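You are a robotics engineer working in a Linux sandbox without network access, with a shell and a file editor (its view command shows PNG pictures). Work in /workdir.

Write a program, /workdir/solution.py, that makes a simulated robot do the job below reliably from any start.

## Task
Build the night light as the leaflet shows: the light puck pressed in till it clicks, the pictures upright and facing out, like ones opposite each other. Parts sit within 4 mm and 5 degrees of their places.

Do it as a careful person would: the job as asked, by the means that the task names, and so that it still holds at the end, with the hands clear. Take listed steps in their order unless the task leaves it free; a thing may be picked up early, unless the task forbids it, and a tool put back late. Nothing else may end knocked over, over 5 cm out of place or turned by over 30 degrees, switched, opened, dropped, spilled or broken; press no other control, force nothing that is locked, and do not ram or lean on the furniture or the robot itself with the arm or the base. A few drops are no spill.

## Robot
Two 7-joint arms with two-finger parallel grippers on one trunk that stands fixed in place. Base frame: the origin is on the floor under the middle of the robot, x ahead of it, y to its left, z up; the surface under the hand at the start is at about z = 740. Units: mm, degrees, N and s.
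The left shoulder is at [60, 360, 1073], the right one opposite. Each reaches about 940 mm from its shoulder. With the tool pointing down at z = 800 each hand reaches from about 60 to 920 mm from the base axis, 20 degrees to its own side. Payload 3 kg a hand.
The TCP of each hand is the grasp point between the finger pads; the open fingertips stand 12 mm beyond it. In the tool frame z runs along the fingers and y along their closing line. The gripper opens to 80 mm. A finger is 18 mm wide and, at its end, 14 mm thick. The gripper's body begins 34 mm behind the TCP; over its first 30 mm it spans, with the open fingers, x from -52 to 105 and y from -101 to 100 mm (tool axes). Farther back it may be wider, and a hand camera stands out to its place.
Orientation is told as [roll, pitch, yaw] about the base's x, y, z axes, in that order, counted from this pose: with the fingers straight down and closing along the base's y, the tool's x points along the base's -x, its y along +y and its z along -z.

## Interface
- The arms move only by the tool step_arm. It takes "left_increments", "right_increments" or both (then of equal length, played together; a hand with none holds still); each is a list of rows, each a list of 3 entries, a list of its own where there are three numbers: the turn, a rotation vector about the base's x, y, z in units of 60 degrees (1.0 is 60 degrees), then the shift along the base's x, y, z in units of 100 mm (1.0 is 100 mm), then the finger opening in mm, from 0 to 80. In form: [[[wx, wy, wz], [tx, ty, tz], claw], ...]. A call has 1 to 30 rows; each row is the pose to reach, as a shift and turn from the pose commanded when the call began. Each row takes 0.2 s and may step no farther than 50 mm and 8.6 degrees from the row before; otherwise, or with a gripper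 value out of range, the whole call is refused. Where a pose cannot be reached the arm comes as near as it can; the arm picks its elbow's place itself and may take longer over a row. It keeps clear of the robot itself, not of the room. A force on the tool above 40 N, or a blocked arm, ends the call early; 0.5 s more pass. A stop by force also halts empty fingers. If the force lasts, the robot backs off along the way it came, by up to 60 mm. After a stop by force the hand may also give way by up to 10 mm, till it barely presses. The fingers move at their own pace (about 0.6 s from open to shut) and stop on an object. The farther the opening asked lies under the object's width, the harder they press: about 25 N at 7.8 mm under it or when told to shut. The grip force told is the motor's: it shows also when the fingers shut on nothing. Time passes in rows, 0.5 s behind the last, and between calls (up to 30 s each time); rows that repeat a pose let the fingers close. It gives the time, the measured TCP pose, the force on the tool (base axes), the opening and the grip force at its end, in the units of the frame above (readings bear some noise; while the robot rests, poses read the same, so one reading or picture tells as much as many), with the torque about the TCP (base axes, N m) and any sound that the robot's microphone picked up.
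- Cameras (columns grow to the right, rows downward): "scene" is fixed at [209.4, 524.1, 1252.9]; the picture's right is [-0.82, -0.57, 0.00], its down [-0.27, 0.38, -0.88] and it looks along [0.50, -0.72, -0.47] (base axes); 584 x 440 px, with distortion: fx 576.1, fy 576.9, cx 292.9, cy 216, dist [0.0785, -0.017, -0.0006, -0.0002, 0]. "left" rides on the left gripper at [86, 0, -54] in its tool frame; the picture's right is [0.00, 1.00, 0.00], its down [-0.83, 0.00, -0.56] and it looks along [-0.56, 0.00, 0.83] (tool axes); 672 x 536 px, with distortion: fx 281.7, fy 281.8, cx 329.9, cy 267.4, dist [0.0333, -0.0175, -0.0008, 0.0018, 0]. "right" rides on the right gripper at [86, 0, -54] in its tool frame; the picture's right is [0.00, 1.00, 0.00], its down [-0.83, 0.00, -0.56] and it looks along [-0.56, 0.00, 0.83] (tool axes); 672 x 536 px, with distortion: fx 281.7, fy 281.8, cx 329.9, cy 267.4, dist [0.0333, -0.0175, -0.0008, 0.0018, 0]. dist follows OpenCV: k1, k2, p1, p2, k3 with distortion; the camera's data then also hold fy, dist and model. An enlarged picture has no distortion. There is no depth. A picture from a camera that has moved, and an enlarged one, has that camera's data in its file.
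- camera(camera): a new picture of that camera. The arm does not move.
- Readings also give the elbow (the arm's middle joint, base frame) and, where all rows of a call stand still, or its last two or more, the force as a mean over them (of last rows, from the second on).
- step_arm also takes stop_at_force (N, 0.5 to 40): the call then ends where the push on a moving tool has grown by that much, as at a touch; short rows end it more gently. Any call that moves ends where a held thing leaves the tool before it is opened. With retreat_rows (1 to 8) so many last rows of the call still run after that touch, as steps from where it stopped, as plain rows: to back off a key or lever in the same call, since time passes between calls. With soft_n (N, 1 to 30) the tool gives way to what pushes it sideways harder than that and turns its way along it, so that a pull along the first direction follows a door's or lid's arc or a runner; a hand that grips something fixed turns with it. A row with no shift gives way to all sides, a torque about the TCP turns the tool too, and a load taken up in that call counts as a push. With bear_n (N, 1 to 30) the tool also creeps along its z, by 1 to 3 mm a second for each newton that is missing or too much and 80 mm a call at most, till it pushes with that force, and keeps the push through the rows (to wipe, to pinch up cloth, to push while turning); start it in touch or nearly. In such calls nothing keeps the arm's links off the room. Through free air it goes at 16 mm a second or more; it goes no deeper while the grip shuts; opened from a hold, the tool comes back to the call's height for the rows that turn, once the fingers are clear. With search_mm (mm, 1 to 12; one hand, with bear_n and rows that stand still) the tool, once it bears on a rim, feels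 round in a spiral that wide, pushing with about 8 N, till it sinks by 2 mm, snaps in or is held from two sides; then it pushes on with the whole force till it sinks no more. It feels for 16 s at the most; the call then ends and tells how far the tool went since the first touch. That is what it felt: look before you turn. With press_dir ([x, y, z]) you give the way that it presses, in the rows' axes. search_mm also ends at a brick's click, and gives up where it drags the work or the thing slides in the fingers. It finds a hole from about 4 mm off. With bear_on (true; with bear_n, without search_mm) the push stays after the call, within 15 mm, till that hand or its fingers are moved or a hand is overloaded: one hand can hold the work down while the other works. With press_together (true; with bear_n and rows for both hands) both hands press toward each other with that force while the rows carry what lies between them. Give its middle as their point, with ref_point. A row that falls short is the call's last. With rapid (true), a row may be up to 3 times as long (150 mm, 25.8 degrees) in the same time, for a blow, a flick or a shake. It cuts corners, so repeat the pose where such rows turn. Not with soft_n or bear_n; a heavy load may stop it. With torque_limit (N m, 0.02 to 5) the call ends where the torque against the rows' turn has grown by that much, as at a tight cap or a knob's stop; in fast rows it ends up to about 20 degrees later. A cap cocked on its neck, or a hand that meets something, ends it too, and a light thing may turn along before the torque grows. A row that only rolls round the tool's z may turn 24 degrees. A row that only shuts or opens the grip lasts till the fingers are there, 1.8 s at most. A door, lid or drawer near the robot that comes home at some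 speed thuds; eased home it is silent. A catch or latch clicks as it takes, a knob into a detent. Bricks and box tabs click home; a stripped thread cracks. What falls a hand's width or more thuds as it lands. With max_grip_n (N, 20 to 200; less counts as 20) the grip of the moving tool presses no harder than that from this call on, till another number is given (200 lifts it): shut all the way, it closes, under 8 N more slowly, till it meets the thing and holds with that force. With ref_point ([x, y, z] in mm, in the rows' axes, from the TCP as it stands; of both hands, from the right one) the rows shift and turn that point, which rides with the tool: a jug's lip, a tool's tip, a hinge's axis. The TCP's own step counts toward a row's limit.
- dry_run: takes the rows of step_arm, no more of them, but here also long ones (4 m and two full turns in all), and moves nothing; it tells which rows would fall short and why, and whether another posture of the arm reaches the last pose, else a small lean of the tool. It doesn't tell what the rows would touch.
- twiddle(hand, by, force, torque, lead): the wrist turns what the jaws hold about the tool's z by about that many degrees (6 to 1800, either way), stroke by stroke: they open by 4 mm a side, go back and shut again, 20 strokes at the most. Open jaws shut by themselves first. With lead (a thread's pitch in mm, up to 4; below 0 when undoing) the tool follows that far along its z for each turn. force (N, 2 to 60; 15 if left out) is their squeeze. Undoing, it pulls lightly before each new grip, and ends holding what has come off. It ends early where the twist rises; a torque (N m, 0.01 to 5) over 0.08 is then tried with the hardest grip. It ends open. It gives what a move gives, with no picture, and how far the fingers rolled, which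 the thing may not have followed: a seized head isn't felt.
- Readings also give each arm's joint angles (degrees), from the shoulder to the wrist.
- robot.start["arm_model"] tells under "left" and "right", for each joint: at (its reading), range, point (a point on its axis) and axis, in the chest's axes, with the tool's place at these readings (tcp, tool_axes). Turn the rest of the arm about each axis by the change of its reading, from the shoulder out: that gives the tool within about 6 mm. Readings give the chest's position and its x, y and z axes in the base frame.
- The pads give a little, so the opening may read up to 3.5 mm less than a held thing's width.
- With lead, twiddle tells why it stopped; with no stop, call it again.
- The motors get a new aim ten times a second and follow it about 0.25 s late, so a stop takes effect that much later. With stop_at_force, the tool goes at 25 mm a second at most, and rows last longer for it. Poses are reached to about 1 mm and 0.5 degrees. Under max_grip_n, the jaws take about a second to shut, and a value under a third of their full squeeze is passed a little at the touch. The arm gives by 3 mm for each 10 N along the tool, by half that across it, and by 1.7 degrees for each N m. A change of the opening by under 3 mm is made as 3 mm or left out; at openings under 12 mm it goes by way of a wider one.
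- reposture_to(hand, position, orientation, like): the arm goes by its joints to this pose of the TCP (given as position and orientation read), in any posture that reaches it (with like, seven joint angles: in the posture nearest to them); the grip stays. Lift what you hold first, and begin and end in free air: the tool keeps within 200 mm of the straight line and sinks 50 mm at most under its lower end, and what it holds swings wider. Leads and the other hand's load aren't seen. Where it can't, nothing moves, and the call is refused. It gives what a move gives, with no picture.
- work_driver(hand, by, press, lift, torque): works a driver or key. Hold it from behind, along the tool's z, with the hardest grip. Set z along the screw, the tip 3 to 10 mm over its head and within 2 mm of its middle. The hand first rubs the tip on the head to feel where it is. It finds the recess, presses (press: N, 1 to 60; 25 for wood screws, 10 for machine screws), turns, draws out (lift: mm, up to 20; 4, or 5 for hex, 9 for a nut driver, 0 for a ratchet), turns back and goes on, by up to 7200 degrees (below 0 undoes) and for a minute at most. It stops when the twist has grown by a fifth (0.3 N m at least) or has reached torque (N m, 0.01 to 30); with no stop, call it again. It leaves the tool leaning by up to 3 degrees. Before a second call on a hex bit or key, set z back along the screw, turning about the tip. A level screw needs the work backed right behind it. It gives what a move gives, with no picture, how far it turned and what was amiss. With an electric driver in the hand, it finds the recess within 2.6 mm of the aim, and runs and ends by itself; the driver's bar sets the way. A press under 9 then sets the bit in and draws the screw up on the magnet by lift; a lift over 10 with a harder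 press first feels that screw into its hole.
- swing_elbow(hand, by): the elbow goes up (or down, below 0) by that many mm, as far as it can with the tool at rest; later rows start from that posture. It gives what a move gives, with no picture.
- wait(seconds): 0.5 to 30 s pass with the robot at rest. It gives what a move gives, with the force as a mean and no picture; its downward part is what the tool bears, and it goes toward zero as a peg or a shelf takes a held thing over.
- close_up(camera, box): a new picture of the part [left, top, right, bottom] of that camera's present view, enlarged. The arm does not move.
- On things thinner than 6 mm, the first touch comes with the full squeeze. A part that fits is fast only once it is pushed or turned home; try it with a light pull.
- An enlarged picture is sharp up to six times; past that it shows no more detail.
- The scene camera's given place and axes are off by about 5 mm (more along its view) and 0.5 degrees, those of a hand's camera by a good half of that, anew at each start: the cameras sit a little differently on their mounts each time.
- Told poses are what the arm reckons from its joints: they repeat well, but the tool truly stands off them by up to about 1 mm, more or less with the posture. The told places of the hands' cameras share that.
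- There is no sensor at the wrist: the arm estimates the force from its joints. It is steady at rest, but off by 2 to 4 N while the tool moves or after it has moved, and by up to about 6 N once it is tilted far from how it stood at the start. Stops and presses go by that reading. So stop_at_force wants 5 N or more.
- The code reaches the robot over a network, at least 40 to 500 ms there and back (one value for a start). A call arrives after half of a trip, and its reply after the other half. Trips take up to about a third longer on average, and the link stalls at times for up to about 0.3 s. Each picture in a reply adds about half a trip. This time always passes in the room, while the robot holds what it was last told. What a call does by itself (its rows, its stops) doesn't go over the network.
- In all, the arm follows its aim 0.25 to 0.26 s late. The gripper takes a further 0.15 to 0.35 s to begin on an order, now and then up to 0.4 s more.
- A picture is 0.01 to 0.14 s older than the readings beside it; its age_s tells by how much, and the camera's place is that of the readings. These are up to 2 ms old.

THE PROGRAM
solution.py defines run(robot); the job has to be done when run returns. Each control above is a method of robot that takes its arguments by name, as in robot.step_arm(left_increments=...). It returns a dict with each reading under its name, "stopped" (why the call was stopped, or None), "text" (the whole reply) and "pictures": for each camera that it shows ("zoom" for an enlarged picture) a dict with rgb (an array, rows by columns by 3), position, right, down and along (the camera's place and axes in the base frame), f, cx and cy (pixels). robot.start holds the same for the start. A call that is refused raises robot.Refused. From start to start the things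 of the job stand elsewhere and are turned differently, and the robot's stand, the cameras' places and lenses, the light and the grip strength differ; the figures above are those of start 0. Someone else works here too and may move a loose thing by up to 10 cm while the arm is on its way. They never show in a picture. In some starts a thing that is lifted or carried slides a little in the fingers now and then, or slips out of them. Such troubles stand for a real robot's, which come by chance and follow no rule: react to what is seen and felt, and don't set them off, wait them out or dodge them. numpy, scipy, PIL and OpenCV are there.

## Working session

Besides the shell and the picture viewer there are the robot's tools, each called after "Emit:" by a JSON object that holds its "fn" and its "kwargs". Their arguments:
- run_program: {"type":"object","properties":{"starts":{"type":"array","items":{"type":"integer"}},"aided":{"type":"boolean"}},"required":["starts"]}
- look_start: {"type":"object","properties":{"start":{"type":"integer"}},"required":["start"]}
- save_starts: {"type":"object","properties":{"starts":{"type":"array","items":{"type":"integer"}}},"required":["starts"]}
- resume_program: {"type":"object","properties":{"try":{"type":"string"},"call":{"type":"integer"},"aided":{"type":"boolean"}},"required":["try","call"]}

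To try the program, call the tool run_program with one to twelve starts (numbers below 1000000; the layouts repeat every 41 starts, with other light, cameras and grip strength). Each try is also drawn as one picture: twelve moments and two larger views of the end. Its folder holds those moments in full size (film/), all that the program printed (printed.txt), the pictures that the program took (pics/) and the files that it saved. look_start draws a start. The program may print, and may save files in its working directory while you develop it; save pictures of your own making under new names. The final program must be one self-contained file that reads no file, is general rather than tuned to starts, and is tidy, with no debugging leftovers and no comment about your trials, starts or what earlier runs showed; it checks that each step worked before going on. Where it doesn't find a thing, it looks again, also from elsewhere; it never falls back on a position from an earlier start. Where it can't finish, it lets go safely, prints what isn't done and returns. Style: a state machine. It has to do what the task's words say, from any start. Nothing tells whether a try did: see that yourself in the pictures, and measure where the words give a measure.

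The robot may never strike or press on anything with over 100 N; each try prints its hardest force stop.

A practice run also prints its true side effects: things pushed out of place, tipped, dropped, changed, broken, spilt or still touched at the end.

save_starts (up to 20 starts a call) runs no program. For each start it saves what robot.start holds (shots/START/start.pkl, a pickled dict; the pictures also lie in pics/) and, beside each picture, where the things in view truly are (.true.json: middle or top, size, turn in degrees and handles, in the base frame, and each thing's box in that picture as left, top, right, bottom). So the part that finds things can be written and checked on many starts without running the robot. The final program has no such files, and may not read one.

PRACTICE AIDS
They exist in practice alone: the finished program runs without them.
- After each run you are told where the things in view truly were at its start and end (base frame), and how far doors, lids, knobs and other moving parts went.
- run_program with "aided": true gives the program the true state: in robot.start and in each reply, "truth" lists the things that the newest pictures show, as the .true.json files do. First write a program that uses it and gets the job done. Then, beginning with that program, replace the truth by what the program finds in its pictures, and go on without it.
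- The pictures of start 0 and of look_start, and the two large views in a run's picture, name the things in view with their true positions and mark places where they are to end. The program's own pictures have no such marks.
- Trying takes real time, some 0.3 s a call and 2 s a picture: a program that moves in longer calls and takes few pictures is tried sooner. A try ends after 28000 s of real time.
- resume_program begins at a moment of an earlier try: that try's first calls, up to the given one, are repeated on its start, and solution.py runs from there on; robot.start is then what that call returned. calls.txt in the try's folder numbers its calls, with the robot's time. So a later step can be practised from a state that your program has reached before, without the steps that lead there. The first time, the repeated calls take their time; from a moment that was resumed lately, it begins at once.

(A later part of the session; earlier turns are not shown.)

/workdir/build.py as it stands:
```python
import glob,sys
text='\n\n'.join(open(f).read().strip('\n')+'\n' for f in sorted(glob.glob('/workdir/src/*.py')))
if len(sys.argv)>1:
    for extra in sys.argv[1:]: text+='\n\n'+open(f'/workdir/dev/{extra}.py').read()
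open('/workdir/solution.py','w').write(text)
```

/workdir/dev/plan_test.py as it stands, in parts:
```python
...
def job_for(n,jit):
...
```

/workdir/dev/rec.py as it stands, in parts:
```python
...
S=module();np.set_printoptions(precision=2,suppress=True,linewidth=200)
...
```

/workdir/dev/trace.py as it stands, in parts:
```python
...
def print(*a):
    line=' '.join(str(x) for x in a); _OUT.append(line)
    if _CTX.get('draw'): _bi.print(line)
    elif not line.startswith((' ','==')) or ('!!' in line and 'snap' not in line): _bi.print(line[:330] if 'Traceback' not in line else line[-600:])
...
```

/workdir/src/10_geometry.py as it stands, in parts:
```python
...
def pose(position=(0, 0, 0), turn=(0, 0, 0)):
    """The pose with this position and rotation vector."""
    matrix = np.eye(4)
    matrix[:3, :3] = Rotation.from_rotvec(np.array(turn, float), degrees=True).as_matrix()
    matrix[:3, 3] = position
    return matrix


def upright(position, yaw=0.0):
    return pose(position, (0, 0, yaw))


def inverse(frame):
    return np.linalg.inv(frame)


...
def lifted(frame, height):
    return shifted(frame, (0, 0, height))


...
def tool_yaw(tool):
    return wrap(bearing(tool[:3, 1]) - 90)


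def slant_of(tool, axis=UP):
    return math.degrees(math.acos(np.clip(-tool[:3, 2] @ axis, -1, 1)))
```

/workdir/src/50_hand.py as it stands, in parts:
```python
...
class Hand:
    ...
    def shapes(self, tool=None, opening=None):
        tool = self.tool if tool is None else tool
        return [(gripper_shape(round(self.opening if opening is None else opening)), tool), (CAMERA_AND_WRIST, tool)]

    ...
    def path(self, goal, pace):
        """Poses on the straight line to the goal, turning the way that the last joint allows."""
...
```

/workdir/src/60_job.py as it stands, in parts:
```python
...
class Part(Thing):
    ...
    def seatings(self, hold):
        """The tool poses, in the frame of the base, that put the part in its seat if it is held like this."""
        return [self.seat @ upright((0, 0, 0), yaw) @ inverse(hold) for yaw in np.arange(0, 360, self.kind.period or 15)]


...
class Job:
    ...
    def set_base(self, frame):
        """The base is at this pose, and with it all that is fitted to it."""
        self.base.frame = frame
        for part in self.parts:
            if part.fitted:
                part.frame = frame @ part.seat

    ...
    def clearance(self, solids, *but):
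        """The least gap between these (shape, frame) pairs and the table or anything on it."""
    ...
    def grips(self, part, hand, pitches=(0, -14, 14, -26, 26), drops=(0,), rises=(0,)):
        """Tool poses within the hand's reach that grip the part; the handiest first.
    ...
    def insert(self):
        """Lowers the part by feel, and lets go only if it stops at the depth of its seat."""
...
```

Emit:
{"fn": "run_program", "kwargs": {"starts": [246,247,248,249,250,251], "aided": true}}

```text
start 246: the program ran to its end; ended at 772 s after 374 calls; force stops 0; side effects: none; picture: runs/024_start246/film.png
truly, at the start (base frame, mm): lamp base middle [661.0, -70.0, 750.0], turned -162.0 degrees; yellow diffuser middle [629.0, 130.0, 772.0], turned -28.0 degrees; lamp post middle [695.0, 247.0, 794.0], turned -99.0 degrees; lamp post middle [688.0, 204.0, 794.0], turned -99.0 degrees; lamp post middle [681.0, 160.0, 794.0], turned -99.0 degrees; lamp post middle [674.0, 117.0, 794.0], turned -99.0 degrees; whale panel middle [725.0, -257.0, 785.0], turned -106.0 degrees; jellyfish panel middle [680.0, -244.0, 785.0], turned -106.0 degrees; jellyfish panel middle [592.0, -219.0, 785.0], turned -106.0 degrees; whale panel middle [636.0, -232.0, 785.0], turned -106.0 degrees; lamp roof middle [626.0, -351.0, 768.0], turned -106.0 degrees; light puck middle [644.0, 202.0, 761.0], turned -10.0 degrees; beige lamp tray middle [630.0, 190.0, 749.0], turned -99.0 degrees; green lamp tray middle [640.0, -301.0, 751.0], turned -106.0 degrees
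truly, at the end (base frame, mm): lamp base middle [643.0, -71.0, 750.0], turned -160.0 degrees; yellow diffuser middle [642.0, -71.0, 800.0], turned -38.0 degrees; lamp post middle [616.0, -128.0, 796.0], turned -70.0 degrees; lamp post middle [669.0, -15.0, 796.0], turned 20.0 degrees; lamp post middle [699.0, -98.0, 796.0], turned 20.0 degrees; lamp post middle [586.0, -45.0, 796.0], turned 19.0 degrees; whale panel middle [725.0, -257.0, 785.0], turned -106.0 degrees; jellyfish panel middle [680.0, -244.0, 785.0], turned -106.0 degrees; jellyfish panel middle [592.0, -219.0, 785.0], turned -106.0 degrees; whale panel middle [636.0, -232.0, 785.0], turned -106.0 degrees; lamp roof middle [626.0, -351.0, 768.0], turned -106.0 degrees; light puck middle [643.0, -71.0, 771.0], turned 159.0 degrees; green lamp tray middle [640.0, -301.0, 751.0], turned -106.0 degrees; beige lamp tray middle [631.0, 191.0, 749.0], turned -99.0 degrees
CARRY: DROPPED post
SEEK post [675. 118. 794.] tilt 0 true ([675.0, 117.0, 794.0], 0)
  !![150] l [676.5 123.6 947. ] [ -0.1   0.1 -95.7] F [ 1.  -1.2 -0.1] o 21.1 0.1   thud q [ 15  27   7 100  -4  54 -72]
CARRY: DROPPED post
SEEK post [670.  63. 755.] tilt 99 true ([670.0, 62.0, 755.0], 99)
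GRIP slant 9 pitch 90 yaw -98
SEEK post [604. 195. 751.] tilt 90 true ([603.0, 194.0, 752.0], 90)
GRIP slant 45 pitch 45 yaw -99
Not fitted: panel, panel, panel, panel, roof

start 247: the program ran to its end; ended at 518 s after 340 calls; force stops 0; side effects: none; picture: runs/024_start247/film.png
truly, at the start (base frame, mm): lamp base middle [741.0, -25.0, 750.0], turned -140.0 degrees; yellow diffuser middle [678.0, 180.0, 772.0], turned 11.0 degrees; lamp post middle [780.0, 293.0, 794.0], turned -93.0 degrees; lamp post middle [778.0, 249.0, 794.0], turned -93.0 degrees; lamp post middle [776.0, 205.0, 794.0], turned -93.0 degrees; lamp post middle [774.0, 161.0, 794.0], turned -93.0 degrees; whale panel middle [826.0, -208.0, 785.0], turned -97.0 degrees; jellyfish panel middle [780.0, -202.0, 785.0], turned -97.0 degrees; jellyfish panel middle [689.0, -190.0, 785.0], turned -97.0 degrees; whale panel middle [734.0, -196.0, 785.0], turned -97.0 degrees; lamp roof middle [742.0, -316.0, 768.0], turned -97.0 degrees; light puck middle [684.0, 271.0, 761.0], turned -93.0 degrees; green lamp tray middle [749.0, -264.0, 751.0], turned -97.0 degrees; beige lamp tray middle [722.0, 230.0, 749.0], turned -93.0 degrees
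truly, at the end (base frame, mm): lamp base middle [688.0, -10.0, 750.0], turned -145.0 degrees; yellow diffuser middle [688.0, -10.0, 800.0], turned 1.0 degrees; lamp post middle [677.0, -71.0, 796.0], turned -145.0 degrees; lamp post middle [700.0, 51.0, 796.0], turned -55.0 degrees; lamp post middle [749.0, -21.0, 796.0], turned -55.0 degrees; lamp post middle [627.0, 1.0, 796.0], turned 125.0 degrees; whale panel middle [826.0, -208.0, 785.0], turned -97.0 degrees; jellyfish panel middle [780.0, -202.0, 785.0], turned -97.0 degrees; jellyfish panel middle [689.0, -190.0, 785.0], turned -97.0 degrees; whale panel middle [734.0, -196.0, 785.0], turned -97.0 degrees; lamp roof middle [742.0, -316.0, 768.0], turned -97.0 degrees; light puck middle [688.0, -10.0, 771.0], turned -103.0 degrees
  !![105] l [777.9 160.7 935.8] [  0.1  -0.2 -92.7] F [ 1.5  0.  -0.1] o 21.0 0.0   thud q [  5  44  15  74 -12  63 -72]
CARRY: DROPPED post
SEEK post [717. 155. 756.] tilt 96 true ([717.0, 156.0, 757.0], 96)
GRIP slant 14 pitch 110 yaw 5
SEEK post [696. 226. 750.] tilt 90 true ([696.0, 227.0, 752.0], 90)
GRIP slant 0 pitch 90 yaw 4
Not fitted: panel, panel, panel, panel, roof

start 248: the program ran to its end; ended at 591 s after 366 calls; force stops 0; side effects: none; picture: runs/024_start248/film.png
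truly, at the start (base frame, mm): lamp base middle [621.0, 22.0, 750.0], turned 173.0 degrees; yellow diffuser middle [616.0, 178.0, 772.0], turned -148.0 degrees; lamp post middle [689.0, 298.0, 794.0], turned -86.0 degrees; lamp post middle [692.0, 254.0, 794.0], turned -86.0 degrees; lamp post middle [695.0, 210.0, 794.0], turned -86.0 degrees; lamp post middle [699.0, 166.0, 794.0], turned -86.0 degrees; whale panel middle [700.0, -149.0, 785.0], turned -90.0 degrees; jellyfish panel middle [654.0, -149.0, 785.0], turned -90.0 degrees; jellyfish panel middle [562.0, -149.0, 785.0], turned -90.0 degrees; whale panel middle [608.0, -149.0, 785.0], turned -90.0 degrees; lamp roof middle [631.0, -267.0, 768.0], turned -90.0 degrees; light puck middle [596.0, 265.0, 761.0], turned -86.0 degrees; beige lamp tray middle [639.0, 228.0, 749.0], turned -86.0 degrees; green lamp tray middle [631.0, -215.0, 751.0], turned -90.0 degrees
truly, at the end (base frame, mm): lamp base middle [622.0, 19.0, 750.0], turned -157.0 degrees; yellow diffuser middle [621.0, 20.0, 800.0], turned -168.0 degrees; lamp post middle [564.0, 43.0, 796.0], turned -68.0 degrees; lamp post middle [598.0, -38.0, 796.0], turned 23.0 degrees; lamp post middle [645.0, 77.0, 796.0], turned -157.0 degrees; lamp post middle [679.0, -4.0, 796.0], turned -157.0 degrees; whale panel middle [700.0, -149.0, 785.0], turned -90.0 degrees; jellyfish panel middle [654.0, -149.0, 785.0], turned -90.0 degrees; jellyfish panel middle [562.0, -149.0, 785.0], turned -90.0 degrees; whale panel middle [608.0, -149.0, 785.0], turned -90.0 degrees; lamp roof middle [631.0, -267.0, 768.0], turned -90.0 degrees; light puck middle [622.0, 19.0, 771.0], turned -96.0 degrees; beige lamp tray middle [643.0, 228.0, 749.0], turned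 -85.0 degrees; green lamp tray middle [631.0, -215.0, 751.0], turned -90.0 degrees
GRASP: the diffuser is not where it was
  !![114] l [697.8 162.6 937.9] [ -0.2   0.3 -85.4] F [ 0.2 -0.9 -0.3] o 21.0 0.0   thud q [ -2  31  22  98 -14  54 -60]
CARRY: DROPPED post
SEEK post [697. 181. 797.] tilt 18 true ([697.0, 180.0, 799.0], 18)
GRIP slant 18 pitch 0 yaw 95
  !![196] l [696.1 211.7 922.9] [  0.1  -0.2 -84.1] F [-0.7 -1.3  0.4] o 21.0 0.1   thud q [-21  34  39 102 -26  53 -55]
CARRY: DROPPED post
SEEK post [695. 211. 793.] tilt 0 true ([695.0, 211.0, 794.0], 0)
CARRY: DROPPED post
SEEK post [704. 227. 796.] tilt 19 true ([704.0, 226.0, 799.0], 20)
GRIP slant 8 pitch 14 yaw 95
Not fitted: panel, panel, panel, panel, roof

start 249: the program ran to its end; ended at 976 s after 493 calls; force stops 0; side effects: none; picture: runs/024_start249/film.png
truly, at the start (base frame, mm): lamp base middle [683.0, 28.0, 750.0], turned -102.0 degrees; yellow diffuser middle [649.0, 223.0, 772.0], turned -161.0 degrees; lamp post middle [684.0, 346.0, 794.0], turned -87.0 degrees; lamp post middle [686.0, 302.0, 794.0], turned -87.0 degrees; lamp post middle [688.0, 258.0, 794.0], turned -87.0 degrees; lamp post middle [691.0, 214.0, 794.0], turned -87.0 degrees; whale panel middle [721.0, -114.0, 785.0], turned -91.0 degrees; jellyfish panel middle [675.0, -113.0, 785.0], turned -91.0 degrees; jellyfish panel middle [583.0, -112.0, 785.0], turned -91.0 degrees; whale panel middle [629.0, -113.0, 785.0], turned -91.0 degrees; lamp roof middle [651.0, -231.0, 768.0], turned -91.0 degrees; light puck middle [588.0, 303.0, 761.0], turned -155.0 degrees; green lamp tray middle [651.0, -179.0, 751.0], turned -91.0 degrees; beige lamp tray middle [632.0, 277.0, 749.0],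 turned -87.0 degrees
truly, at the end (base frame, mm): lamp base middle [619.0, 45.0, 750.0], turned -138.0 degrees; yellow diffuser middle [619.0, 46.0, 800.0], turned -15.0 degrees; lamp post middle [557.0, 49.0, 796.0], turned -138.0 degrees; lamp post middle [681.0, 41.0, 796.0], turned -48.0 degrees; lamp post middle [623.0, 107.0, 796.0], turned -49.0 degrees; lamp post middle [615.0, -17.0, 796.0], turned 131.0 degrees; whale panel middle [721.0, -114.0, 785.0], turned -91.0 degrees; jellyfish panel middle [675.0, -113.0, 785.0], turned -91.0 degrees; jellyfish panel middle [583.0, -112.0, 785.0], turned -91.0 degrees; whale panel middle [629.0, -113.0, 785.0], turned -91.0 degrees; lamp roof middle [651.0, -231.0, 768.0], turned -91.0 degrees; light puck middle [619.0, 45.0, 771.0], turned -160.0 degrees; beige lamp tray middle [631.0, 276.0, 749.0], turned -87.0 degrees
MAKE_ROOM: the base is not where it was
CARRY: DROPPED post
SEEK post [691. 214. 794.] tilt 0 true ([691.0, 214.0, 794.0], 0)
  !![166] l [689.1 211.1 936.8] [  0.3   0.3 -87.3] F [-0.5  1.1  0.7] o 21.1 0.0   thud q [-16  29  33 104 -20  53 -61]
CARRY: DROPPED post
SEEK post [689. 231. 798.] tilt 20 true ([690.0, 230.0, 798.0], 20)
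GRIP slant 20 pitch 0 yaw 93
  !![245] l [686.6 260.7 936.3] [  0.1  -0.2 -86.9] F [0.2 0.5 1. ] o 21.1 0.0   thud q [-25  29  38 107 -22  52 -64]
CARRY: DROPPED post
SEEK post [693. 182. 762.] tilt 106 true ([693.0, 183.0, 761.0], 106)
GRIP slant 4 pitch 110 yaw -85
SEEK post [692. 181. 762.] tilt 106 true ([693.0, 181.0, 761.0], 106)
GRIP slant 4 pitch 110 yaw -85
SEEK post [606. 272. 753.] tilt 90 true ([606.0, 273.0, 752.0], 90)
GRIP slant 45 pitch 45 yaw -86
Not fitted: panel, panel, panel, panel, roof

start 250: the program ran to its end; ended at 585 s after 334 calls; force stops 0; side effects: none; picture: runs/024_start250/film.png
truly, at the start (base frame, mm): lamp base middle [755.0, -13.0, 750.0], turned -25.0 degrees; yellow diffuser middle [669.0, 172.0, 772.0], turned -6.0 degrees; lamp post middle [787.0, 297.0, 794.0], turned -93.0 degrees; lamp post middle [785.0, 254.0, 794.0], turned -93.0 degrees; lamp post middle [783.0, 210.0, 794.0], turned -93.0 degrees; lamp post middle [781.0, 166.0, 794.0], turned -93.0 degrees; whale panel middle [804.0, -208.0, 785.0], turned -108.0 degrees; jellyfish panel middle [760.0, -193.0, 785.0], turned -108.0 degrees; jellyfish panel middle [673.0, -164.0, 785.0], turned -108.0 degrees; whale panel middle [716.0, -179.0, 785.0], turned -108.0 degrees; lamp roof middle [701.0, -298.0, 768.0], turned -108.0 degrees; light puck middle [691.0, 276.0, 761.0], turned -93.0 degrees; green lamp tray middle [717.0, -249.0, 751.0], turned -108.0 degrees
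truly, at the end (base frame, mm): lamp base middle [693.0, 15.0, 750.0], turned -49.0 degrees; yellow diffuser middle [692.0, 16.0, 800.0], turned -10.0 degrees; lamp post middle [631.0, 20.0, 796.0], turned -139.0 degrees; lamp post middle [755.0, 11.0, 796.0], turned -49.0 degrees; lamp post middle [688.0, -47.0, 796.0], turned -49.0 degrees; lamp post middle [697.0, 78.0, 796.0], turned -50.0 degrees; whale panel middle [804.0, -208.0, 785.0], turned -108.0 degrees; jellyfish panel middle [760.0, -193.0, 785.0], turned -108.0 degrees; jellyfish panel middle [673.0, -164.0, 785.0], turned -108.0 degrees; whale panel middle [716.0, -179.0, 785.0], turned -108.0 degrees; lamp roof middle [701.0, -298.0, 768.0], turned -108.0 degrees; light puck middle [693.0, 15.0, 771.0], turned -98.0 degrees
  !![108] l [781.1 171.  957.6] [ -0.3  -0.2 -92.6] F [ 0.2 -0.3 -1.6] o 21.0 0.1   thud q [ -8  48  34  71 -26  69 -66]
CARRY: DROPPED post
SEEK post [778. 113. 755.] tilt 99 true ([779.0, 112.0, 756.0], 99)
GRIP slant 9 pitch 90 yaw -93
SEEK post [704. 234. 751.] tilt 89 true ([704.0, 234.0, 752.0], 90)
GRIP slant 45 pitch 45 yaw -92
Not fitted: panel, panel, panel, panel, roof

start 251: the program ran to its end; ended at 667 s after 347 calls; force stops 0; side effects: none; picture: runs/024_start251/film.png
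truly, at the start (base frame, mm): lamp base middle [687.0, 0.0, 750.0], turned -95.0 degrees; yellow diffuser middle [640.0, 191.0, 772.0], turned 95.0 degrees; lamp post middle [727.0, 290.0, 794.0], turned -99.0 degrees; lamp post middle [720.0, 247.0, 794.0], turned -99.0 degrees; lamp post middle [713.0, 203.0, 794.0], turned -99.0 degrees; lamp post middle [707.0, 160.0, 794.0], turned -99.0 degrees; whale panel middle [770.0, -187.0, 785.0], turned -93.0 degrees; jellyfish panel middle [724.0, -185.0, 785.0], turned -93.0 degrees; jellyfish panel middle [632.0, -179.0, 785.0], turned -93.0 degrees; whale panel middle [678.0, -182.0, 785.0], turned -93.0 degrees; lamp roof middle [694.0, -301.0, 768.0], turned -93.0 degrees; light puck middle [629.0, 279.0, 761.0], turned -99.0 degrees; green lamp tray middle [697.0, -249.0, 751.0], turned -93.0 degrees; beige lamp tray middle [662.0, 233.0, 749.0], turned -99.0 degrees
truly, at the end (base frame, mm): lamp base middle [686.0, -2.0, 750.0], turned -72.0 degrees; yellow diffuser middle [686.0, -2.0, 800.0], turned -98.0 degrees; lamp post middle [658.0, -58.0, 796.0], turned -71.0 degrees; lamp post middle [714.0, 54.0, 796.0], turned 19.0 degrees; lamp post middle [742.0, -30.0, 796.0], turned 18.0 degrees; lamp post middle [631.0, 26.0, 796.0], turned 108.0 degrees; whale panel middle [770.0, -187.0, 785.0], turned -93.0 degrees; jellyfish panel middle [724.0, -185.0, 785.0], turned -93.0 degrees; jellyfish panel middle [632.0, -179.0, 785.0], turned -93.0 degrees; whale panel middle [678.0, -182.0, 785.0], turned -93.0 degrees; lamp roof middle [694.0, -301.0, 768.0], turned -93.0 degrees; light puck middle [686.0, -2.0, 771.0], turned -111.0 degrees; beige lamp tray middle [662.0, 233.0, 749.0], turned -99.0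 degrees
LOCATE: the diffuser is not where it was
  !![118] l [707.8 163.4 936.3] [  0.2   0.1 -98.6] F [-2.3 -0.2 -0.4] o 21.0 0.1   thud q [ -3  32  23  96 -15  55 -73]
CARRY: DROPPED post
SEEK post [686. 111. 756.] tilt 99 true ([686.0, 110.0, 756.0], 99)
GRIP slant 11 pitch 110 yaw 64
SEEK post [637. 236. 753.] tilt 90 true ([636.0, 235.0, 752.0], 90)
GRIP slant 35 pitch 55 yaw -85
Not fitted: panel, panel, panel, panel, roof
```

```bash
cd /workdir && cp -r src src_v4 && sed -i "s/^_PLAN=.*/_PLAN=dict(puck=1.0,diffuser=1.0,post=0.0,panel=0.6,roof=1.0); _MOST=dict(diffuser=1,post=3,panel=2,puck=1,roof=1); _UNTIL='none'/" dev/slip.py && python3 build.py trace slip && cat dev/trace.py | cut -c1-260
```

```text
# ---- development only ----
import pickle as _pk, time as _tm, traceback as _tb
np.set_printoptions(precision=2, suppress=True, linewidth=220)
import builtins as _bi
_OUT=[];_SUM=[]
def print(*a):
    line=' '.join(str(x) for x in a); _OUT.append(line)
    if _CTX.get('draw'): _bi.print(line)
    elif not line.startswith((' ','==')) or ('!!' in line and 'snap' not in line): _bi.print(line[:330] if 'Traceback' not in line else line[-600:])
_LOG=[]; _CTX={'n':0,'truth':None,'job':None,'ims':[]}
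class _Rec:
    def __init__(s,robot): s._r=robot; s.start=robot.start; s.Refused=robot.Refused
    def __getattr__(s,name):
        def call(**kw):
            r=getattr(s._r,name)(**kw); _CTX['n']+=1
            slim={k:v for k,v in r.items() if k!='pictures'}
            slim['pictures']={k:{a:b for a,b in p.items() if a!='rgb'} for k,p in (r.get('pictures') or {}).items()}
            _LOG.append((name,kw,slim))
            if r.get('truth'): _CTX['truth']=r['truth']
            if name=='dry_run': print('    dry',r['text'][:400].replace('\n',' | '))
            elif name not in('camera','close_up'):
                side='left' if 'left_increments' in kw or kw.get('hand')=='left' else 'right'
                opts={k:v for k,v in kw.items() if 'incr' not in k}
                tag='!!' if (r.get('stopped') and 'as much as was asked' not in r['stopped']) or r.get('heard') else '  '
                print(f"  {tag}[{_CTX['n']}] {side[0]}",np.array(r.get(side+'_position',0)),np.array(r.get(side+'_orientation',0)),'F',np.array(r.get(side+'_force',0)),'o',r.get(side+'_opening'),r.get(side+'_grasp_force'),opts or '',(r.get('stopped') or '')[:1
            return r
        return call
_NAMES={id(v):k for k,v in list(globals().items()) if isinstance(v,Shape)}
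_refine=refine
def refine(views,shape,frame,doubt,pivot=np.eye(4),screens=(),*a,**kw):
    f,s=_refine(views,shape,frame,doubt,pivot,screens,*a,**kw)
    f0=_CTX.pop('f0',frame)
    print(f"    fit[{_CTX['n']}] {_NAMES.get(id(shape),'pads')} at {f[:3,3]} yaw {yaw_of(f):.1f} lean {turn_between(upright((0,0,0),yaw_of(f)),f)[:2]} moved {(f-f0)[:3,3]} {turn_between(f0,f)} support {s:.2f}")
    if _CTX.get('draw'):
        for k,v in enumerate(views):
            im=np.clip(v.rgb*130,0,255).astype(np.uint8); e=Edges(v,shape,f,1,screens)
            if e.count:
                for p in np.rint(e.pixels).astype(int): im[p[1],p[0]:p[0]+2]=(255,0,0); im[p[1]+1,p[0]:p[0]+2]=(0,255,0)
            cv2.putText(im,f"{_CTX['n']} {_NAMES.get(id(shape))} {s:.2f}",(4,20),0,.7,(255,255,0),2)
            cv2.imwrite(f"{_CTX['draw']}/fit{_CTX['n']:03d}_{len(_CTX['ims'])%10}.jpg",im[...,::-1]); _CTX['ims'].append(0)
    return f,s
_search=search
def search(views,shape,frame,*a,**kw):
    _CTX.setdefault('f0',frame); return _search(views,shape,frame,*a,**kw)
def _wrap(name):
    m=getattr(Job,name)
    def w(self,*a):
        _CTX['job']=self
        print(f"== {name} {self.part.name if self.part else ''} [{_CTX['n']}] cpu {_tm.process_time()-_CTX['t0']:.0f}")
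        out=m(self,*a)
        if name=='insert' : print('   short',round(self.hand.tool[2,3]-(self.seat@inverse(self.hold))[2,3],1))
        return out
    setattr(Job,name,w)
for _s in State:
    if hasattr(Job,_s.name.lower()): _wrap(_s.name.lower())
_shows=Job.shows
def _sh(self,part,tool):
    v=_shows(self,part,tool); print(f"    shows {part.name} {v:.2f}"); return v
Job.shows=_sh
_run=run
def run(robot):
    _CTX['t0']=_tm.process_time()
    try: _run(_Rec(robot))
    except Exception: print(_tb.format_exc())
    finally:
        st={k:v for k,v in robot.start.items() if k!='pictures'}; st['pictures']={k:{a:b for a,b in p.items() if a!='rgb'} for k,p in robot.start['pictures'].items()}
        if not _CTX.get('draw'):
            _pk.dump((st,_LOG),open('log.pkl','wb')); open('trace.txt','w').write('\n'.join(_OUT)+'\n')
```

Emit:
{"fn": "run_program", "kwargs": {"starts": [252,253,254,255], "aided": true}}

```text
start 252: the program ran to its end; ended at 1182 s after 597 calls; force stops 0; side effects: none; picture: runs/025_start252/film.png
truly, at the start (base frame, mm): lamp base middle [669.0, 76.0, 750.0], turned -78.0 degrees; yellow diffuser middle [591.0, 240.0, 772.0], turned -90.0 degrees; lamp post middle [686.0, 346.0, 794.0], turned -90.0 degrees; lamp post middle [686.0, 302.0, 794.0], turned -90.0 degrees; lamp post middle [686.0, 258.0, 794.0], turned -90.0 degrees; lamp post middle [686.0, 214.0, 794.0], turned -90.0 degrees; whale panel middle [707.0, -92.0, 785.0], turned -85.0 degrees; jellyfish panel middle [661.0, -96.0, 785.0], turned -85.0 degrees; jellyfish panel middle [570.0, -104.0, 785.0], turned -85.0 degrees; whale panel middle [615.0, -100.0, 785.0], turned -85.0 degrees; lamp roof middle [648.0, -215.0, 768.0],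 turned -85.0 degrees; light puck middle [574.0, 312.0, 761.0], turned -43.0 degrees; green lamp tray middle [644.0, -164.0, 751.0], turned -85.0 degrees; beige lamp tray middle [631.0, 280.0, 749.0], turned -90.0 degrees
truly, at the end (base frame, mm): lamp base middle [659.0, 75.0, 750.0], turned -65.0 degrees; yellow diffuser middle [604.0, 281.0, 759.0], turned -118.0 degrees; lamp post middle [687.0, 346.0, 794.0], turned -90.0 degrees; lamp post middle [687.0, 302.0, 794.0], turned -90.0 degrees; lamp post middle [687.0, 258.0, 794.0], turned -90.0 degrees; lamp post middle [687.0, 214.0, 794.0], turned -90.0 degrees; whale panel middle [707.0, -92.0, 785.0], turned -85.0 degrees; jellyfish panel middle [661.0, -96.0, 785.0], turned -85.0 degrees; jellyfish panel middle [570.0, -104.0, 785.0], turned -85.0 degrees; whale panel middle [615.0, -100.0, 785.0], turned -85.0 degrees; lamp roof middle [648.0, -215.0, 768.0], turned -85.0 degrees; light puck middle [659.0, 75.0, 771.0], turned -48.0 degrees; beige lamp tray middle [632.0, 280.0, 749.0], turned -90.0 degrees
  !![37] l [573.5 316.7 886.2] [  0.   0. -15.] F [ 0.6 -1.1 -1.4] o 17.8 0.1   thud q [ -1  12   6 134  -2  34  -9]
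CARRY: DROPPED puck
  !![98] l [589.1 236.1 911.4] [  0.1   0.1 -15. ] F [-1.4  0.1  0. ] o 33.8 0.1   thud q [  5  13   8 128  -3  39   0]
CARRY: DROPPED diffuser
SEEK diffuser [593. 315. 760.] tilt 87 true ([593.0, 315.0, 759.0], 86)
GRIP slant 4 pitch 90 yaw -47
SEEK diffuser [604. 277. 759.] tilt 87 true ([604.0, 278.0, 759.0], 86)
GRIP slant 4 pitch 90 yaw -18
SEEK diffuser [605. 282. 759.] tilt 87 true ([605.0, 282.0, 759.0], 86)
GRIP slant 4 pitch 90 yaw -16
SEEK diffuser [602. 280. 760.] tilt 86 true ([602.0, 280.0, 759.0], 86)
GRIP slant 8 pitch 90 yaw -17
SEEK diffuser [606. 281. 760.] tilt 88 true ([606.0, 281.0, 759.0], 86)
GRIP slant 4 pitch 90 yaw -16
SEEK diffuser [604. 281. 759.] tilt 87 true ([605.0, 281.0, 759.0], 86)
GRIP slant 6 pitch 90 yaw -16
SEEK diffuser [603. 281. 759.] tilt 87 true ([603.0, 281.0, 759.0], 86)
GRIP slant 6 pitch 90 yaw -17
SEEK diffuser [603. 281. 759.] tilt 87 true ([604.0, 281.0, 759.0], 86)
Not fitted: diffuser, post, post, post, post, panel, panel, panel, panel, roof

start 253: the program ran to its end; ended at 1035 s after 527 calls; force stops 0; side effects: none; picture: runs/025_start253/film.png
truly, at the start (base frame, mm): lamp base middle [736.0, -30.0, 750.0], turned 47.0 degrees; yellow diffuser middle [698.0, 208.0, 772.0], turned 92.0 degrees; lamp post middle [736.0, 246.0, 794.0], turned -90.0 degrees; lamp post middle [736.0, 202.0, 794.0], turned -90.0 degrees; lamp post middle [736.0, 158.0, 794.0], turned -90.0 degrees; lamp post middle [736.0, 114.0, 794.0], turned -90.0 degrees; whale panel middle [771.0, -260.0, 785.0], turned -114.0 degrees; jellyfish panel middle [729.0, -241.0, 785.0], turned -114.0 degrees; jellyfish panel middle [645.0, -204.0, 785.0], turned -114.0 degrees; whale panel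 middle [687.0, -223.0, 785.0], turned -114.0 degrees; lamp roof middle [661.0, -340.0, 768.0], turned -114.0 degrees; light puck middle [621.0, 237.0, 761.0], turned 69.0 degrees; beige lamp tray middle [681.0, 180.0, 749.0], turned -90.0 degrees; green lamp tray middle [682.0, -292.0, 751.0], turned -114.0 degrees
truly, at the end (base frame, mm): lamp base middle [676.0, -31.0, 750.0], turned 35.0 degrees; yellow diffuser middle [677.0, -31.0, 800.0], turned -109.0 degrees; lamp post middle [615.0, -21.0, 796.0], turned -144.0 degrees; lamp post middle [666.0, -92.0, 796.0], turned -54.0 degrees; lamp post middle [686.0, 30.0, 796.0], turned -54.0 degrees; lamp post middle [737.0, -42.0, 796.0], turned -54.0 degrees; whale panel middle [771.0, -259.0, 785.0], turned -113.0 degrees; jellyfish panel middle [728.0, -241.0, 785.0], turned -113.0 degrees; jellyfish panel middle [664.0, -214.0, 794.0], turned -113.0 degrees; whale panel middle [687.0, -223.0, 785.0], turned -113.0 degrees; lamp roof middle [660.0, -340.0, 768.0], turned -113.0 degrees; light puck middle [676.0, -31.0, 771.0], turned 55.0 degrees; green lamp tray middle [681.0, -292.0, 751.0], turned -113.0 degrees
  !![38] l [621.4 238.3 888.3] [  0.2   0.4 -14.8] F [ 0.   0.7 -1.2] o 18.0 0.1   thud q [ 10  19   2 122  -2  39  -2]
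CARRY: DROPPED puck
  !![105] l [700.1 208.8 908.6] [  0.   14.1 179.8] F [0.  0.7 0.9] o 33.5 0.0   thud q [ -17   30   32  112  -34   32 -144]
CARRY: DROPPED diffuser
  !![291] r [ 639.2 -206.   945.8] [ 0.2 -0.1 66.4] F [-0.2  1.1  0.9] o 8.4 0.1   thud q [ 14  17   1 115   0  48 -52]
CARRY: DROPPED panel
SEEK panel [ 666. -215.  795.] tilt 34 true ([664.0, -214.0, 794.0], 34)
MAKE_ROOM: there is no spot for the base that both hands reach
SEEK panel [ 666. -215.  794.] tilt 36 true ([664.0, -214.0, 794.0], 34)
MAKE_ROOM: there is no spot for the base that both hands reach
SEEK panel [707.  -6. 802.] tilt 0 true ([664.0, -214.0, 794.0], 34)
SEEK: the panel was not made out
SEEK panel [707.  -6. 802.] tilt 0 true ([664.0, -214.0, 794.0], 34)
SEEK: the panel was not made out
SEEK panel [707.  -6. 802.] tilt 0 true ([664.0, -214.0, 794.0], 34)
SEEK: the panel was not made out
SEEK panel [707.  -5. 802.] tilt 0 true ([664.0, -214.0, 794.0], 34)
SEEK: the panel was not made out
SEEK panel [707.  -5. 802.] tilt 0 true ([664.0, -214.0, 794.0], 34)
SEEK: the panel was not made out
SEEK panel [707.  -5. 802.] tilt 0 true ([664.0, -214.0, 794.0], 34)
SEEK: the panel was not made out
Not fitted: panel, panel, panel, panel, roof

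start 254: the program ran to its end; ended at 981 s after 609 calls; force stops 0; side effects: none; picture: runs/025_start254/film.png
truly, at the start (base frame, mm): lamp base middle [758.0, -59.0, 750.0], turned -15.0 degrees; yellow diffuser middle [734.0, 136.0, 772.0], turned -103.0 degrees; lamp post middle [794.0, 248.0, 794.0], turned -89.0 degrees; lamp post middle [795.0, 204.0, 794.0], turned -89.0 degrees; lamp post middle [796.0, 160.0, 794.0], turned -89.0 degrees; lamp post middle [797.0, 116.0, 794.0], turned -89.0 degrees; whale panel middle [807.0, -213.0, 785.0], turned -88.0 degrees; jellyfish panel middle [761.0, -215.0, 785.0], turned -88.0 degrees; jellyfish panel middle [669.0, -218.0, 785.0], turned -88.0 degrees; whale panel middle [715.0, -216.0, 785.0], turned -88.0 degrees; lamp roof middle [743.0, -333.0, 768.0], turned -88.0 degrees; light puck middle [673.0, 200.0, 761.0], turned 84.0 degrees; green lamp tray middle [741.0, -282.0, 751.0], turned -88.0 degrees
truly, at the end (base frame, mm): lamp base middle [676.0, -29.0, 750.0], turned -14.0 degrees; yellow diffuser middle [676.0, -29.0, 800.0], turned 62.0 degrees; lamp post middle [644.0, 24.0, 796.0], turned -104.0 degrees; lamp post middle [623.0, -61.0, 796.0], turned -15.0 degrees; lamp post middle [730.0, 3.0, 796.0], turned -14.0 degrees; lamp post middle [708.0, -82.0, 796.0], turned -14.0 degrees; whale panel middle [687.0, 13.0, 801.0], turned 166.0 degrees; jellyfish panel middle [634.0, -18.0, 801.0], turned -104.0 degrees; jellyfish panel middle [719.0, -40.0, 801.0], turned 76.0 degrees; whale panel middle [666.0, -71.0, 801.0], turned -14.0 degrees; lamp roof middle [676.0, -28.0, 862.0], turned -104.0 degrees; light puck middle [676.0, -29.0, 771.0], turned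 85.0 degrees
  !![35] l [677.6 202.6 884. ] [  0.1   0.  -15.2] F [-1.5  0.2 -0.6] o 17.9 0.1   thud q [ -8  31  25 107 -18  46  10]
CARRY: DROPPED puck
  !![97] l [739.3 132.3 904.4] [ -0.1 -13.7  -0.1] F [ 0.4 -0.5 -0.4] o 33.1 0.0   thud q [  3  36  18  98 -25  37  35]
CARRY: DROPPED diffuser
  !![320] r [ 714.8 -217.2  923.8] [-0.1  0.  92.3] F [0.5 0.3 1. ] o 8.1 0.0   thud q [ -5  32  20  98 -14  52 -72]
CARRY: DROPPED panel
SEEK panel [ 717. -220.  794.] tilt 17 true ([717.0, -220.0, 794.0], 17)
GRIP slant 17 pitch 0 yaw 92
  !![402] r [ 757.7 -210.8  935. ] [-0.2 -0.1 91.8] F [ 3.1 -1.6  1. ] o 8.1 0.0   thud q [  2  38  12  85  -9  58 -75]
CARRY: DROPPED panel
SEEK panel [ 767. -218.  786.] tilt 0 true ([763.0, -219.0, 794.0], 17)
SEEK: the panel was not made out
SEEK panel [ 765. -213.  786.] tilt 0 true ([763.0, -219.0, 794.0], 17)
SEEK: the panel was not made out
SEEK panel [ 763. -219.  794.] tilt 17 true ([763.0, -219.0, 794.0], 17)
GRIP slant 17 pitch 0 yaw 92
  !![566] r [ 747.4 -328.   895.5] [ 0.4  0.1 91.9] F [ 1.7 -0.7 -0.2] o 25.8 0.1   thud q [-10  37  16  93 -12  52 -82]
CARRY: DROPPED roof
The night light is built.

start 255: the program ran to its end; ended at 1369 s after 669 calls; force stops 0; side effects: none; picture: runs/025_start255/film.png
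truly, at the start (base frame, mm): lamp base middle [730.0, -82.0, 750.0], turned -144.0 degrees; yellow diffuser middle [707.0, 79.0, 772.0], turned 48.0 degrees; lamp post middle [773.0, 188.0, 794.0], turned -88.0 degrees; lamp post middle [774.0, 144.0, 794.0], turned -88.0 degrees; lamp post middle [775.0, 100.0, 794.0], turned -88.0 degrees; lamp post middle [777.0, 56.0, 794.0], turned -88.0 degrees; whale panel middle [808.0, -265.0, 785.0], turned -76.0 degrees; jellyfish panel middle [763.0, -276.0, 785.0], turned -76.0 degrees; jellyfish panel middle [674.0, -298.0, 785.0], turned -76.0 degrees; whale panel middle [718.0, -287.0, 785.0], turned -76.0 degrees; lamp roof middle [768.0, -396.0, 768.0], turned -76.0 degrees; light puck middle [682.0, 169.0, 761.0], turned -150.0 degrees; green lamp tray middle [756.0, -346.0, 751.0], turned -76.0 degrees; beige lamp tray middle [720.0, 121.0, 749.0], turned -88.0 degrees
truly, at the end (base frame, mm): lamp base middle [653.0, -80.0, 750.0], turned -137.0 degrees; yellow diffuser middle [653.0, -80.0, 800.0], turned 45.0 degrees; lamp post middle [591.0, -78.0, 796.0], turned -137.0 degrees; lamp post middle [651.0, -142.0, 796.0], turned -47.0 degrees; lamp post middle [655.0, -18.0, 796.0], turned -47.0 degrees; lamp post middle [715.0, -82.0, 796.0], turned -47.0 degrees; whale panel middle [623.0, -48.0, 801.0], turned -137.0 degrees; jellyfish panel middle [621.0, -110.0, 801.0], turned -47.0 degrees; jellyfish panel middle [686.0, -50.0, 801.0], turned 134.0 degrees; whale panel middle [675.0, -298.0, 763.0], turned -76.0 degrees; lamp roof middle [767.0, -397.0, 768.0], turned -76.0 degrees
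MAKE_ROOM: the base is not where it was
  !![58] l [688.1 163.5 883.6] [ -0.1   0.1 -14.9] F [0.5 0.1 0.6] o 18.0 0.1   thud q [ 16  32   1 102  -1  46   3]
CARRY: DROPPED puck
  !![124] l [712.5  80.5 890.6] [ 0.7 -0.4 15.1] F [-1.2 -0.8 -0.4] o 33.5 0.1   thud q [24 40 -1 87  0 53 38]
CARRY: DROPPED diffuser
CARRY: DROPPED panel
SEEK panel [ 676. -296.  762.] tilt 90 true ([676.0, -297.0, 763.0], 90)
LOCATE: the right hand has no way to get at the panel
SEEK panel [ 675. -297.  762.] tilt 90 true ([675.0, -298.0, 763.0], 90)
SEEK: the panel was not made out
SEEK panel [ 675. -298.  761.] tilt 90 true ([675.0, -298.0, 763.0], 90)
LOCATE: the right hand has no way to get at the panel
SEEK panel [ 675. -298.  762.] tilt 90 true ([675.0, -298.0, 763.0], 90)
LOCATE: the right hand has no way to get at the panel
SEEK panel [ 675. -297.  762.] tilt 90 true ([675.0, -298.0, 763.0], 90)
LOCATE: the right hand has no way to get at the panel
SEEK panel [ 675. -298.  762.] tilt 90 true ([675.0, -298.0, 763.0], 90)
LOCATE: the right hand has no way to get at the panel
SEEK panel [ 675. -297.  762.] tilt 90 true ([675.0, -298.0, 763.0], 90)
LOCATE: the right hand has no way to get at the panel
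SEEK panel [ 675. -298.  762.] tilt 90 true ([675.0, -298.0, 763.0], 90)
LOCATE: the panel was not made out
Not fitted: panel, roof
```

```bash
cd /workdir && cat > /tmp/d1.py <<'EOF'
import sys; sys.argv=sys.argv[:1]
sys.path.insert(0,'/workdir/dev')
import plan_test as P, numpy as np
from plan_test import S
S.Hand.gets_to=lambda self,tool:True
job=P.job_for(6,0)
job.set_base(S.upright((659,75,740),25)); job.parts[0].fitted=True; job.set_base(job.base.frame)
p=job.part=job.parts[1]; job.hand=h=job.left
for yaw in (0,90,180,270):
  p.frame=S.upright((604,281,759),yaw)@S.pose(turn=(0,86,0))@S.pose(-p.shape.middle)
  gs=job.grips(p,h,(-14,-26,-45,-55))
  print('yaw',yaw,len(gs))
  for g in gs:
    hold=S.inverse(g)@p.frame
    tools=list(filter(h.works_at,[job.base.frame@t for t in p.seatings(hold)]))
    rooms=[job.clearance([s for r in (0,25,50) for s in h.shapes(S.lifted(t,r),46)],p) for t in tools]
    print('  ',round(S.slant_of(g)),round(S.tool_yaw(g)),'room',round(job.clearance(h.shapes(g,46),p),1),'place',len(tools),np.round(sorted(rooms)[-3:],1))
EOF
python3 /tmp/d1.py; grep -n 'dry' runs/025_start252/trace.txt | head -5 | cut -c1-300; grep -c dry runs/025_start252/trace.txt
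```

```text
yaw 0 2
   41 0 room -14.5 place 17 [11.6 11.7 11.8]
   31 0 room -13.0 place 16 [1. 1. 1.]
yaw 90 2
   41 90 room -20.1 place 17 [11.6 11.7 11.8]
   31 90 room -18.8 place 16 [1. 1. 1.]
yaw 180 2
   41 -180 room 9.6 place 17 [11.6 11.7 11.8]
   31 -180 room 4.0 place 16 [1. 1. 1.]
yaw 270 2
   41 -90 room -18.8 place 17 [11.6 11.7 11.8]
   31 -90 room -20.5 place 16 [1. 1. 1.]
216:    dry every row is in reach
217:    dry every row is in reach
218:    dry every row is in reach
219:    dry every row is in reach
220:    dry every row is in reach
111
```

```bash
cd /workdir && grep -n -v '^  *\[\|^    fit' runs/025_start252/trace.txt | sed -n 28,75p | cut -c1-200 | uniq -f1 -c | head -50; grep -n 'fit.*DIFFUSER' runs/025_start252/trace.txt | sed -n 14,24p | cut -c1-220
```

```text
      1 90:== carry puck [60] cpu 15
      1 94:== align puck [63] cpu 15
      1 103:== insert puck [69] cpu 16
      1 107:   short 1.0
      1 108:== press puck [72] cpu 16
      1 114:  !![78] l [660.1  73.2 784.4] [  0.    0.  -20.4] F [-5.8  1.3 16.4] o 20.8 0.1   snap q [ 17  44   9  99 -10  38  11]
      1 119:== next_part puck [82] cpu 16
      1 120:== locate diffuser [82] cpu 16
      6 121:    shows diffuser 1.00
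      1 131:== grasp diffuser [86] cpu 16
      1 136:    shows diffuser 1.00
      1 144:  !![98] l [589.1 236.1 911.4] [  0.1   0.1 -15. ] F [-1.4  0.1  0. ] o 33.8 0.1   thud q [  5  13   8 128  -3  39   0]
      1 146:CARRY: DROPPED diffuser
      1 147:== survey diffuser [99] cpu 16
      1 172:== seek diffuser [114] cpu 46
      1 188:SEEK diffuser [593. 315. 760.] tilt 87 true ([593.0, 315.0, 759.0], 86)
      1 189:== make_room diffuser [132] cpu 63
      1 190:== next_part diffuser [132] cpu 63
      1 191:== locate diffuser [132] cpu 63
      1 199:GRIP slant 4 pitch 90 yaw -47
      1 200:== grasp diffuser [141] cpu 63
      1 206:    shows diffuser 1.00
      1 214:== carry diffuser [153] cpu 63
      1 215:== put_back diffuser [153] cpu 64
      9 216:    dry every row is in reach
      1 230:== survey diffuser [167] cpu 64
      1 239:== seek diffuser [174] cpu 68
      1 256:SEEK diffuser [604. 277. 759.] tilt 87 true ([604.0, 278.0, 759.0], 86)
      1 257:== make_room diffuser [192] cpu 82
      1 258:== next_part diffuser [192] cpu 82
      1 259:== locate diffuser [192] cpu 82
      1 267:    dry every row is in reach
      1 268:    dry left hand would fall short: row 9, 10, 11, 12 (row 9: joint 7 at its end (1 is at the shoulder); short by 2.0 mm and 90.0 degrees; another posture of the arm reaches the last pose)
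      2 269:    dry every row is in reach
186:    fit[132] DIFFUSER at [612.51 294.24 758.07] yaw -135.1 lean [-76.57 -42.35] moved [0.05 0.26 0.62] [-1.4   1.88  0.02] support 1.00
187:    fit[132] DIFFUSER at [578.67 331.01 760.78] yaw -136.4 lean [52.65 77.69] moved [ 4.46 -3.77  0.43] [ 1.24 -1.13 -1.16] support 0.40
197:    fit[141] DIFFUSER at [612.71 294.04 758.11] yaw -134.6 lean [-76.91 -41.37] moved [ 0.19 -0.2   0.04] [-1.16  1.62  0.28] support 0.87
198:    fit[141] DIFFUSER at [576.66 331.83 761.03] yaw -133.5 lean [46.05 82.92] moved [ 2.3  -3.27 -0.2 ] [-0.45  1.24  1.2 ] support 0.36
207:    fit[147] DIFFUSER at [612.44 293.98 757.74] yaw -134.8 lean [-77.03 -41.14] moved [-0.27 -0.06 -0.37] [ 0.    0.   -0.17] support 1.00
245:    fit[183] DIFFUSER at [630.55 269.19 757.7 ] yaw -104.1 lean [-51.32 -70.86] moved [ 1.75 -0.22 -1.29] [-6.97  6.09 -0.21] support 0.99
246:    fit[183] DIFFUSER at [630.54 269.16 757.85] yaw -116.5 lean [ 18.96 -87.57] moved [ 0.78 -1.14  2.98] [ 5.12  0.21 -3.33] support 0.99
247:    fit[183] DIFFUSER at [630.54 269.18 757.73] yaw -113.9 lean [ 14.64 -87.66] moved [ 0.63 -1.19  2.94] [-3.53  2.86 -2.91] support 0.99
248:    fit[183] DIFFUSER at [630.53 269.15 757.94] yaw -112.9 lean [ 12.95 -87.9 ] moved [ 0.42 -1.18  3.2 ] [-6.84  3.74 -3.  ] support 1.00
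254:    fit[192] DIFFUSER at [630.39 269.06 757.97] yaw -104.6 lean [-52.29 -71.35] moved [-0.16 -0.13  0.27] [-0.5  -0.77  0.19] support 0.99
255:    fit[192] DIFFUSER at [579.97 284.23 760.99] yaw -103.2 lean [-10.74  94.5 ] moved [ 2.78 -1.55 -0.41] [-1.91 -0.09  1.29] support 0.37
```

```bash
cd /workdir && sed -n '216,229p;259,300p' runs/025_start252/trace.txt | cut -c1-230
```

```text
    dry every row is in reach
    dry every row is in reach
    dry every row is in reach
    dry every row is in reach
    dry every row is in reach
    dry every row is in reach
    dry every row is in reach
    dry every row is in reach
    dry every row is in reach
    [163] l [591.6 315.4 905.4] [ -2.    3.5 -47.1] F [-0.5 -0.6 -0.9] o 27.8 23.8    q [ -5  13  10 127  -5  44 -39]
    [164] l [601.2 278.  905. ] [ -2.3   0.1 -16.9] F [-0.9 -0.1 -2. ] o 27.8 23.5    q [  0  14   9 127   0  39  -9]
    [165] l [600.1 278.3 783.9] [ -1.8  -0.1 -16.3] F [-0.8 -1.4  0. ] o 27.8 24.0    q [  2  30   6 126  -3  24  -7]
    [166] l [599.8 277.7 759.9] [ -1.8   0.  -16.8] F [ 1.2  0.5 -0.9] o 27.8 23.7 {'stop_at_force': 8} stopped in row 18 (left hand): the force on the tool changed by as much as was asked; the commanded pose now lies on the row's
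    [167] l [599.9 277.9 759.9] [ -2.3   0.3 -16.8] F [ 1.2  1.4 -1.2] o 36.8 0.1    q [  1  33   6 125  -3  22  -7]
== locate diffuser [192] cpu 82
    [193] l [617.  310.9 931.6] [  0.1   0.2 -74.3] F [-1.   0.8 -2.5] o 80.0 0.1    q [-12  13  17 124  -6  43 -65]
    [194] l [625.8 334.5 932. ] [  -0.3   -0.1 -110.3] F [-1.2 -0.4 -2.4] o 80.0 0.1    q [ -17   14   20  123   -7   44 -103]
    [196] l [546.8 299.8 932.2] [  0.5  -0.1 -19.2] F [-2.2 -0.3 -1.7] o 80.0 0.1    q [ -8   2  15 138  -2  39 -11]
    [198] l [631.  267.7 940.6] [ -0.8  30.  -20.5] F [-3.4  0.5 -2.4] o 80.0 0.0    q [ -3  33  16  91 -11  88  -3]
    [200] l [581.7 221.1 932.6] [ 0.2  0.1 70.1] F [-0.4  0.3 -1.6] o 80.0 0.2    q [  6  10   9 128  -2  42  86]
    fit[201] DIFFUSER at [630.18 268.93 758.04] yaw -104.3 lean [-53.99 -69.77] moved [-0.21 -0.13  0.07] [-2.65  1.24 -0.21] support 0.87
    fit[201] DIFFUSER at [580.43 284.56 761.05] yaw -104.7 lean [-6.09 94.64] moved [ 3.49 -0.95  0.24] [ 1.43 -0.18 -0.24] support 0.36
    dry every row is in reach
    dry left hand would fall short: row 9, 10, 11, 12 (row 9: joint 7 at its end (1 is at the shoulder); short by 2.0 mm and 90.0 degrees; another posture of the arm reaches the last pose)
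    dry every row is in reach
    dry every row is in reach
    dry every row is in reach
    dry every row is in reach
    dry left hand would fall short: row 9, 10, 11, 12, 13 (row 9: joint 7 at its end (1 is at the shoulder); short by 3.0 mm and 94.0 degrees; another posture of the arm reaches the last pose)
GRIP slant 4 pitch 90 yaw -18
== grasp diffuser [208] cpu 83
    [209] l [581.6 221.1 932.4] [ 0.2  0.1 69.9] F [-0.5  0.4 -1.8] o 44.8 0.0    q [  6  10   9 128  -2  42  86]
    [210] l [609.3 275.2 874. ] [  1.5   3.3 -17.6] F [-1.4 -1.3 -0.5] o 44.8 0.1    q [ -6  20  15 124 -11  40  -1]
    [211] l [609.3 275.4 840.2] [  1.5   3.3 -17.4] F [ 0.2  0.8 -0.4] o 44.8 0.1    q [ -5  24  14 124 -13  36   1]
    [212] l [610.5 275.6 826.2] [  1.1   3.5 -17.4] F [-0.5  1.  -1.2] o 44.8 0.1    q [ -5  26  13 123 -13  36   1]
    [213] l [609.2 275.5 805.8] [  1.5   3.2 -17.4] F [-0.6  0.2 -0.3] o 44.8 0.0    q [ -5  29  13 123 -16  33   3]
    shows diffuser 1.00
    fit[214] DIFFUSER at [629.91 269.33 757.68] yaw -104.2 lean [-53.87 -69.87] moved [-0.27  0.4  -0.36] [-0.  -0.   0.1] support 1.00
    [215] l [610.1 275.3 760.5] [  1.5   3.2 -17.4] F [-0.6 -0.2 -1. ] o 44.8 0.0 {'stop_at_force': 8}   q [ -3  35  11 121 -18  29   5]
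    [216] l [609.2 275.  759.6] [  1.1   3.5 -17.4] F [-0.8  0.6 -2.1] o 44.8 0.0    q [ -4  35  11 121 -17  29   4]
    [217] l [610.1 275.3 760.8] [  1.5   3.2 -17.4] F [ 0.6  0.8 -2.2] o 44.8 0.1    q [ -3  35  11 121 -18  29   5]
    [218] l [609.4 276.3 759.6] [  1.5   3.2 -17.4] F [ 0.2  0.5 -2. ] o 44.8 0.0    q [ -3  35  11 121 -18  28   4]
    [219] l [609.9 274.5 760.8] [  1.1   3.5 -17.9] F [-0.5 -0.9 -1.7] o 44.8 0.0    q [ -4  35  12 121 -18  29   4]
    [220] l [609.9 274.5 760.8] [  1.1   3.4 -17.9] F [-0.6 -0.9 -1.7] o 28.0 22.3 {'max_grip_n': 25}   q [ -4  35  12 121 -18  29   4]
    [221] l [609.7 276.1 783.8] [  1.1   3.5 -17.5] F [-0.6 -0.2 -1.1] o 28.0 22.7    q [ -4  32  12 122 -16  31   3]
== carry diffuser [221] cpu 83
== put_back diffuser [221] cpu 83
    dry every row is in reach
    dry every row is in reach
    dry every row is in reach
    dry every row is in reach
    dry every row is in reach
    dry every row is in reach
    dry every row is in reach
    dry every row is in reach
    dry every row is in reach
```

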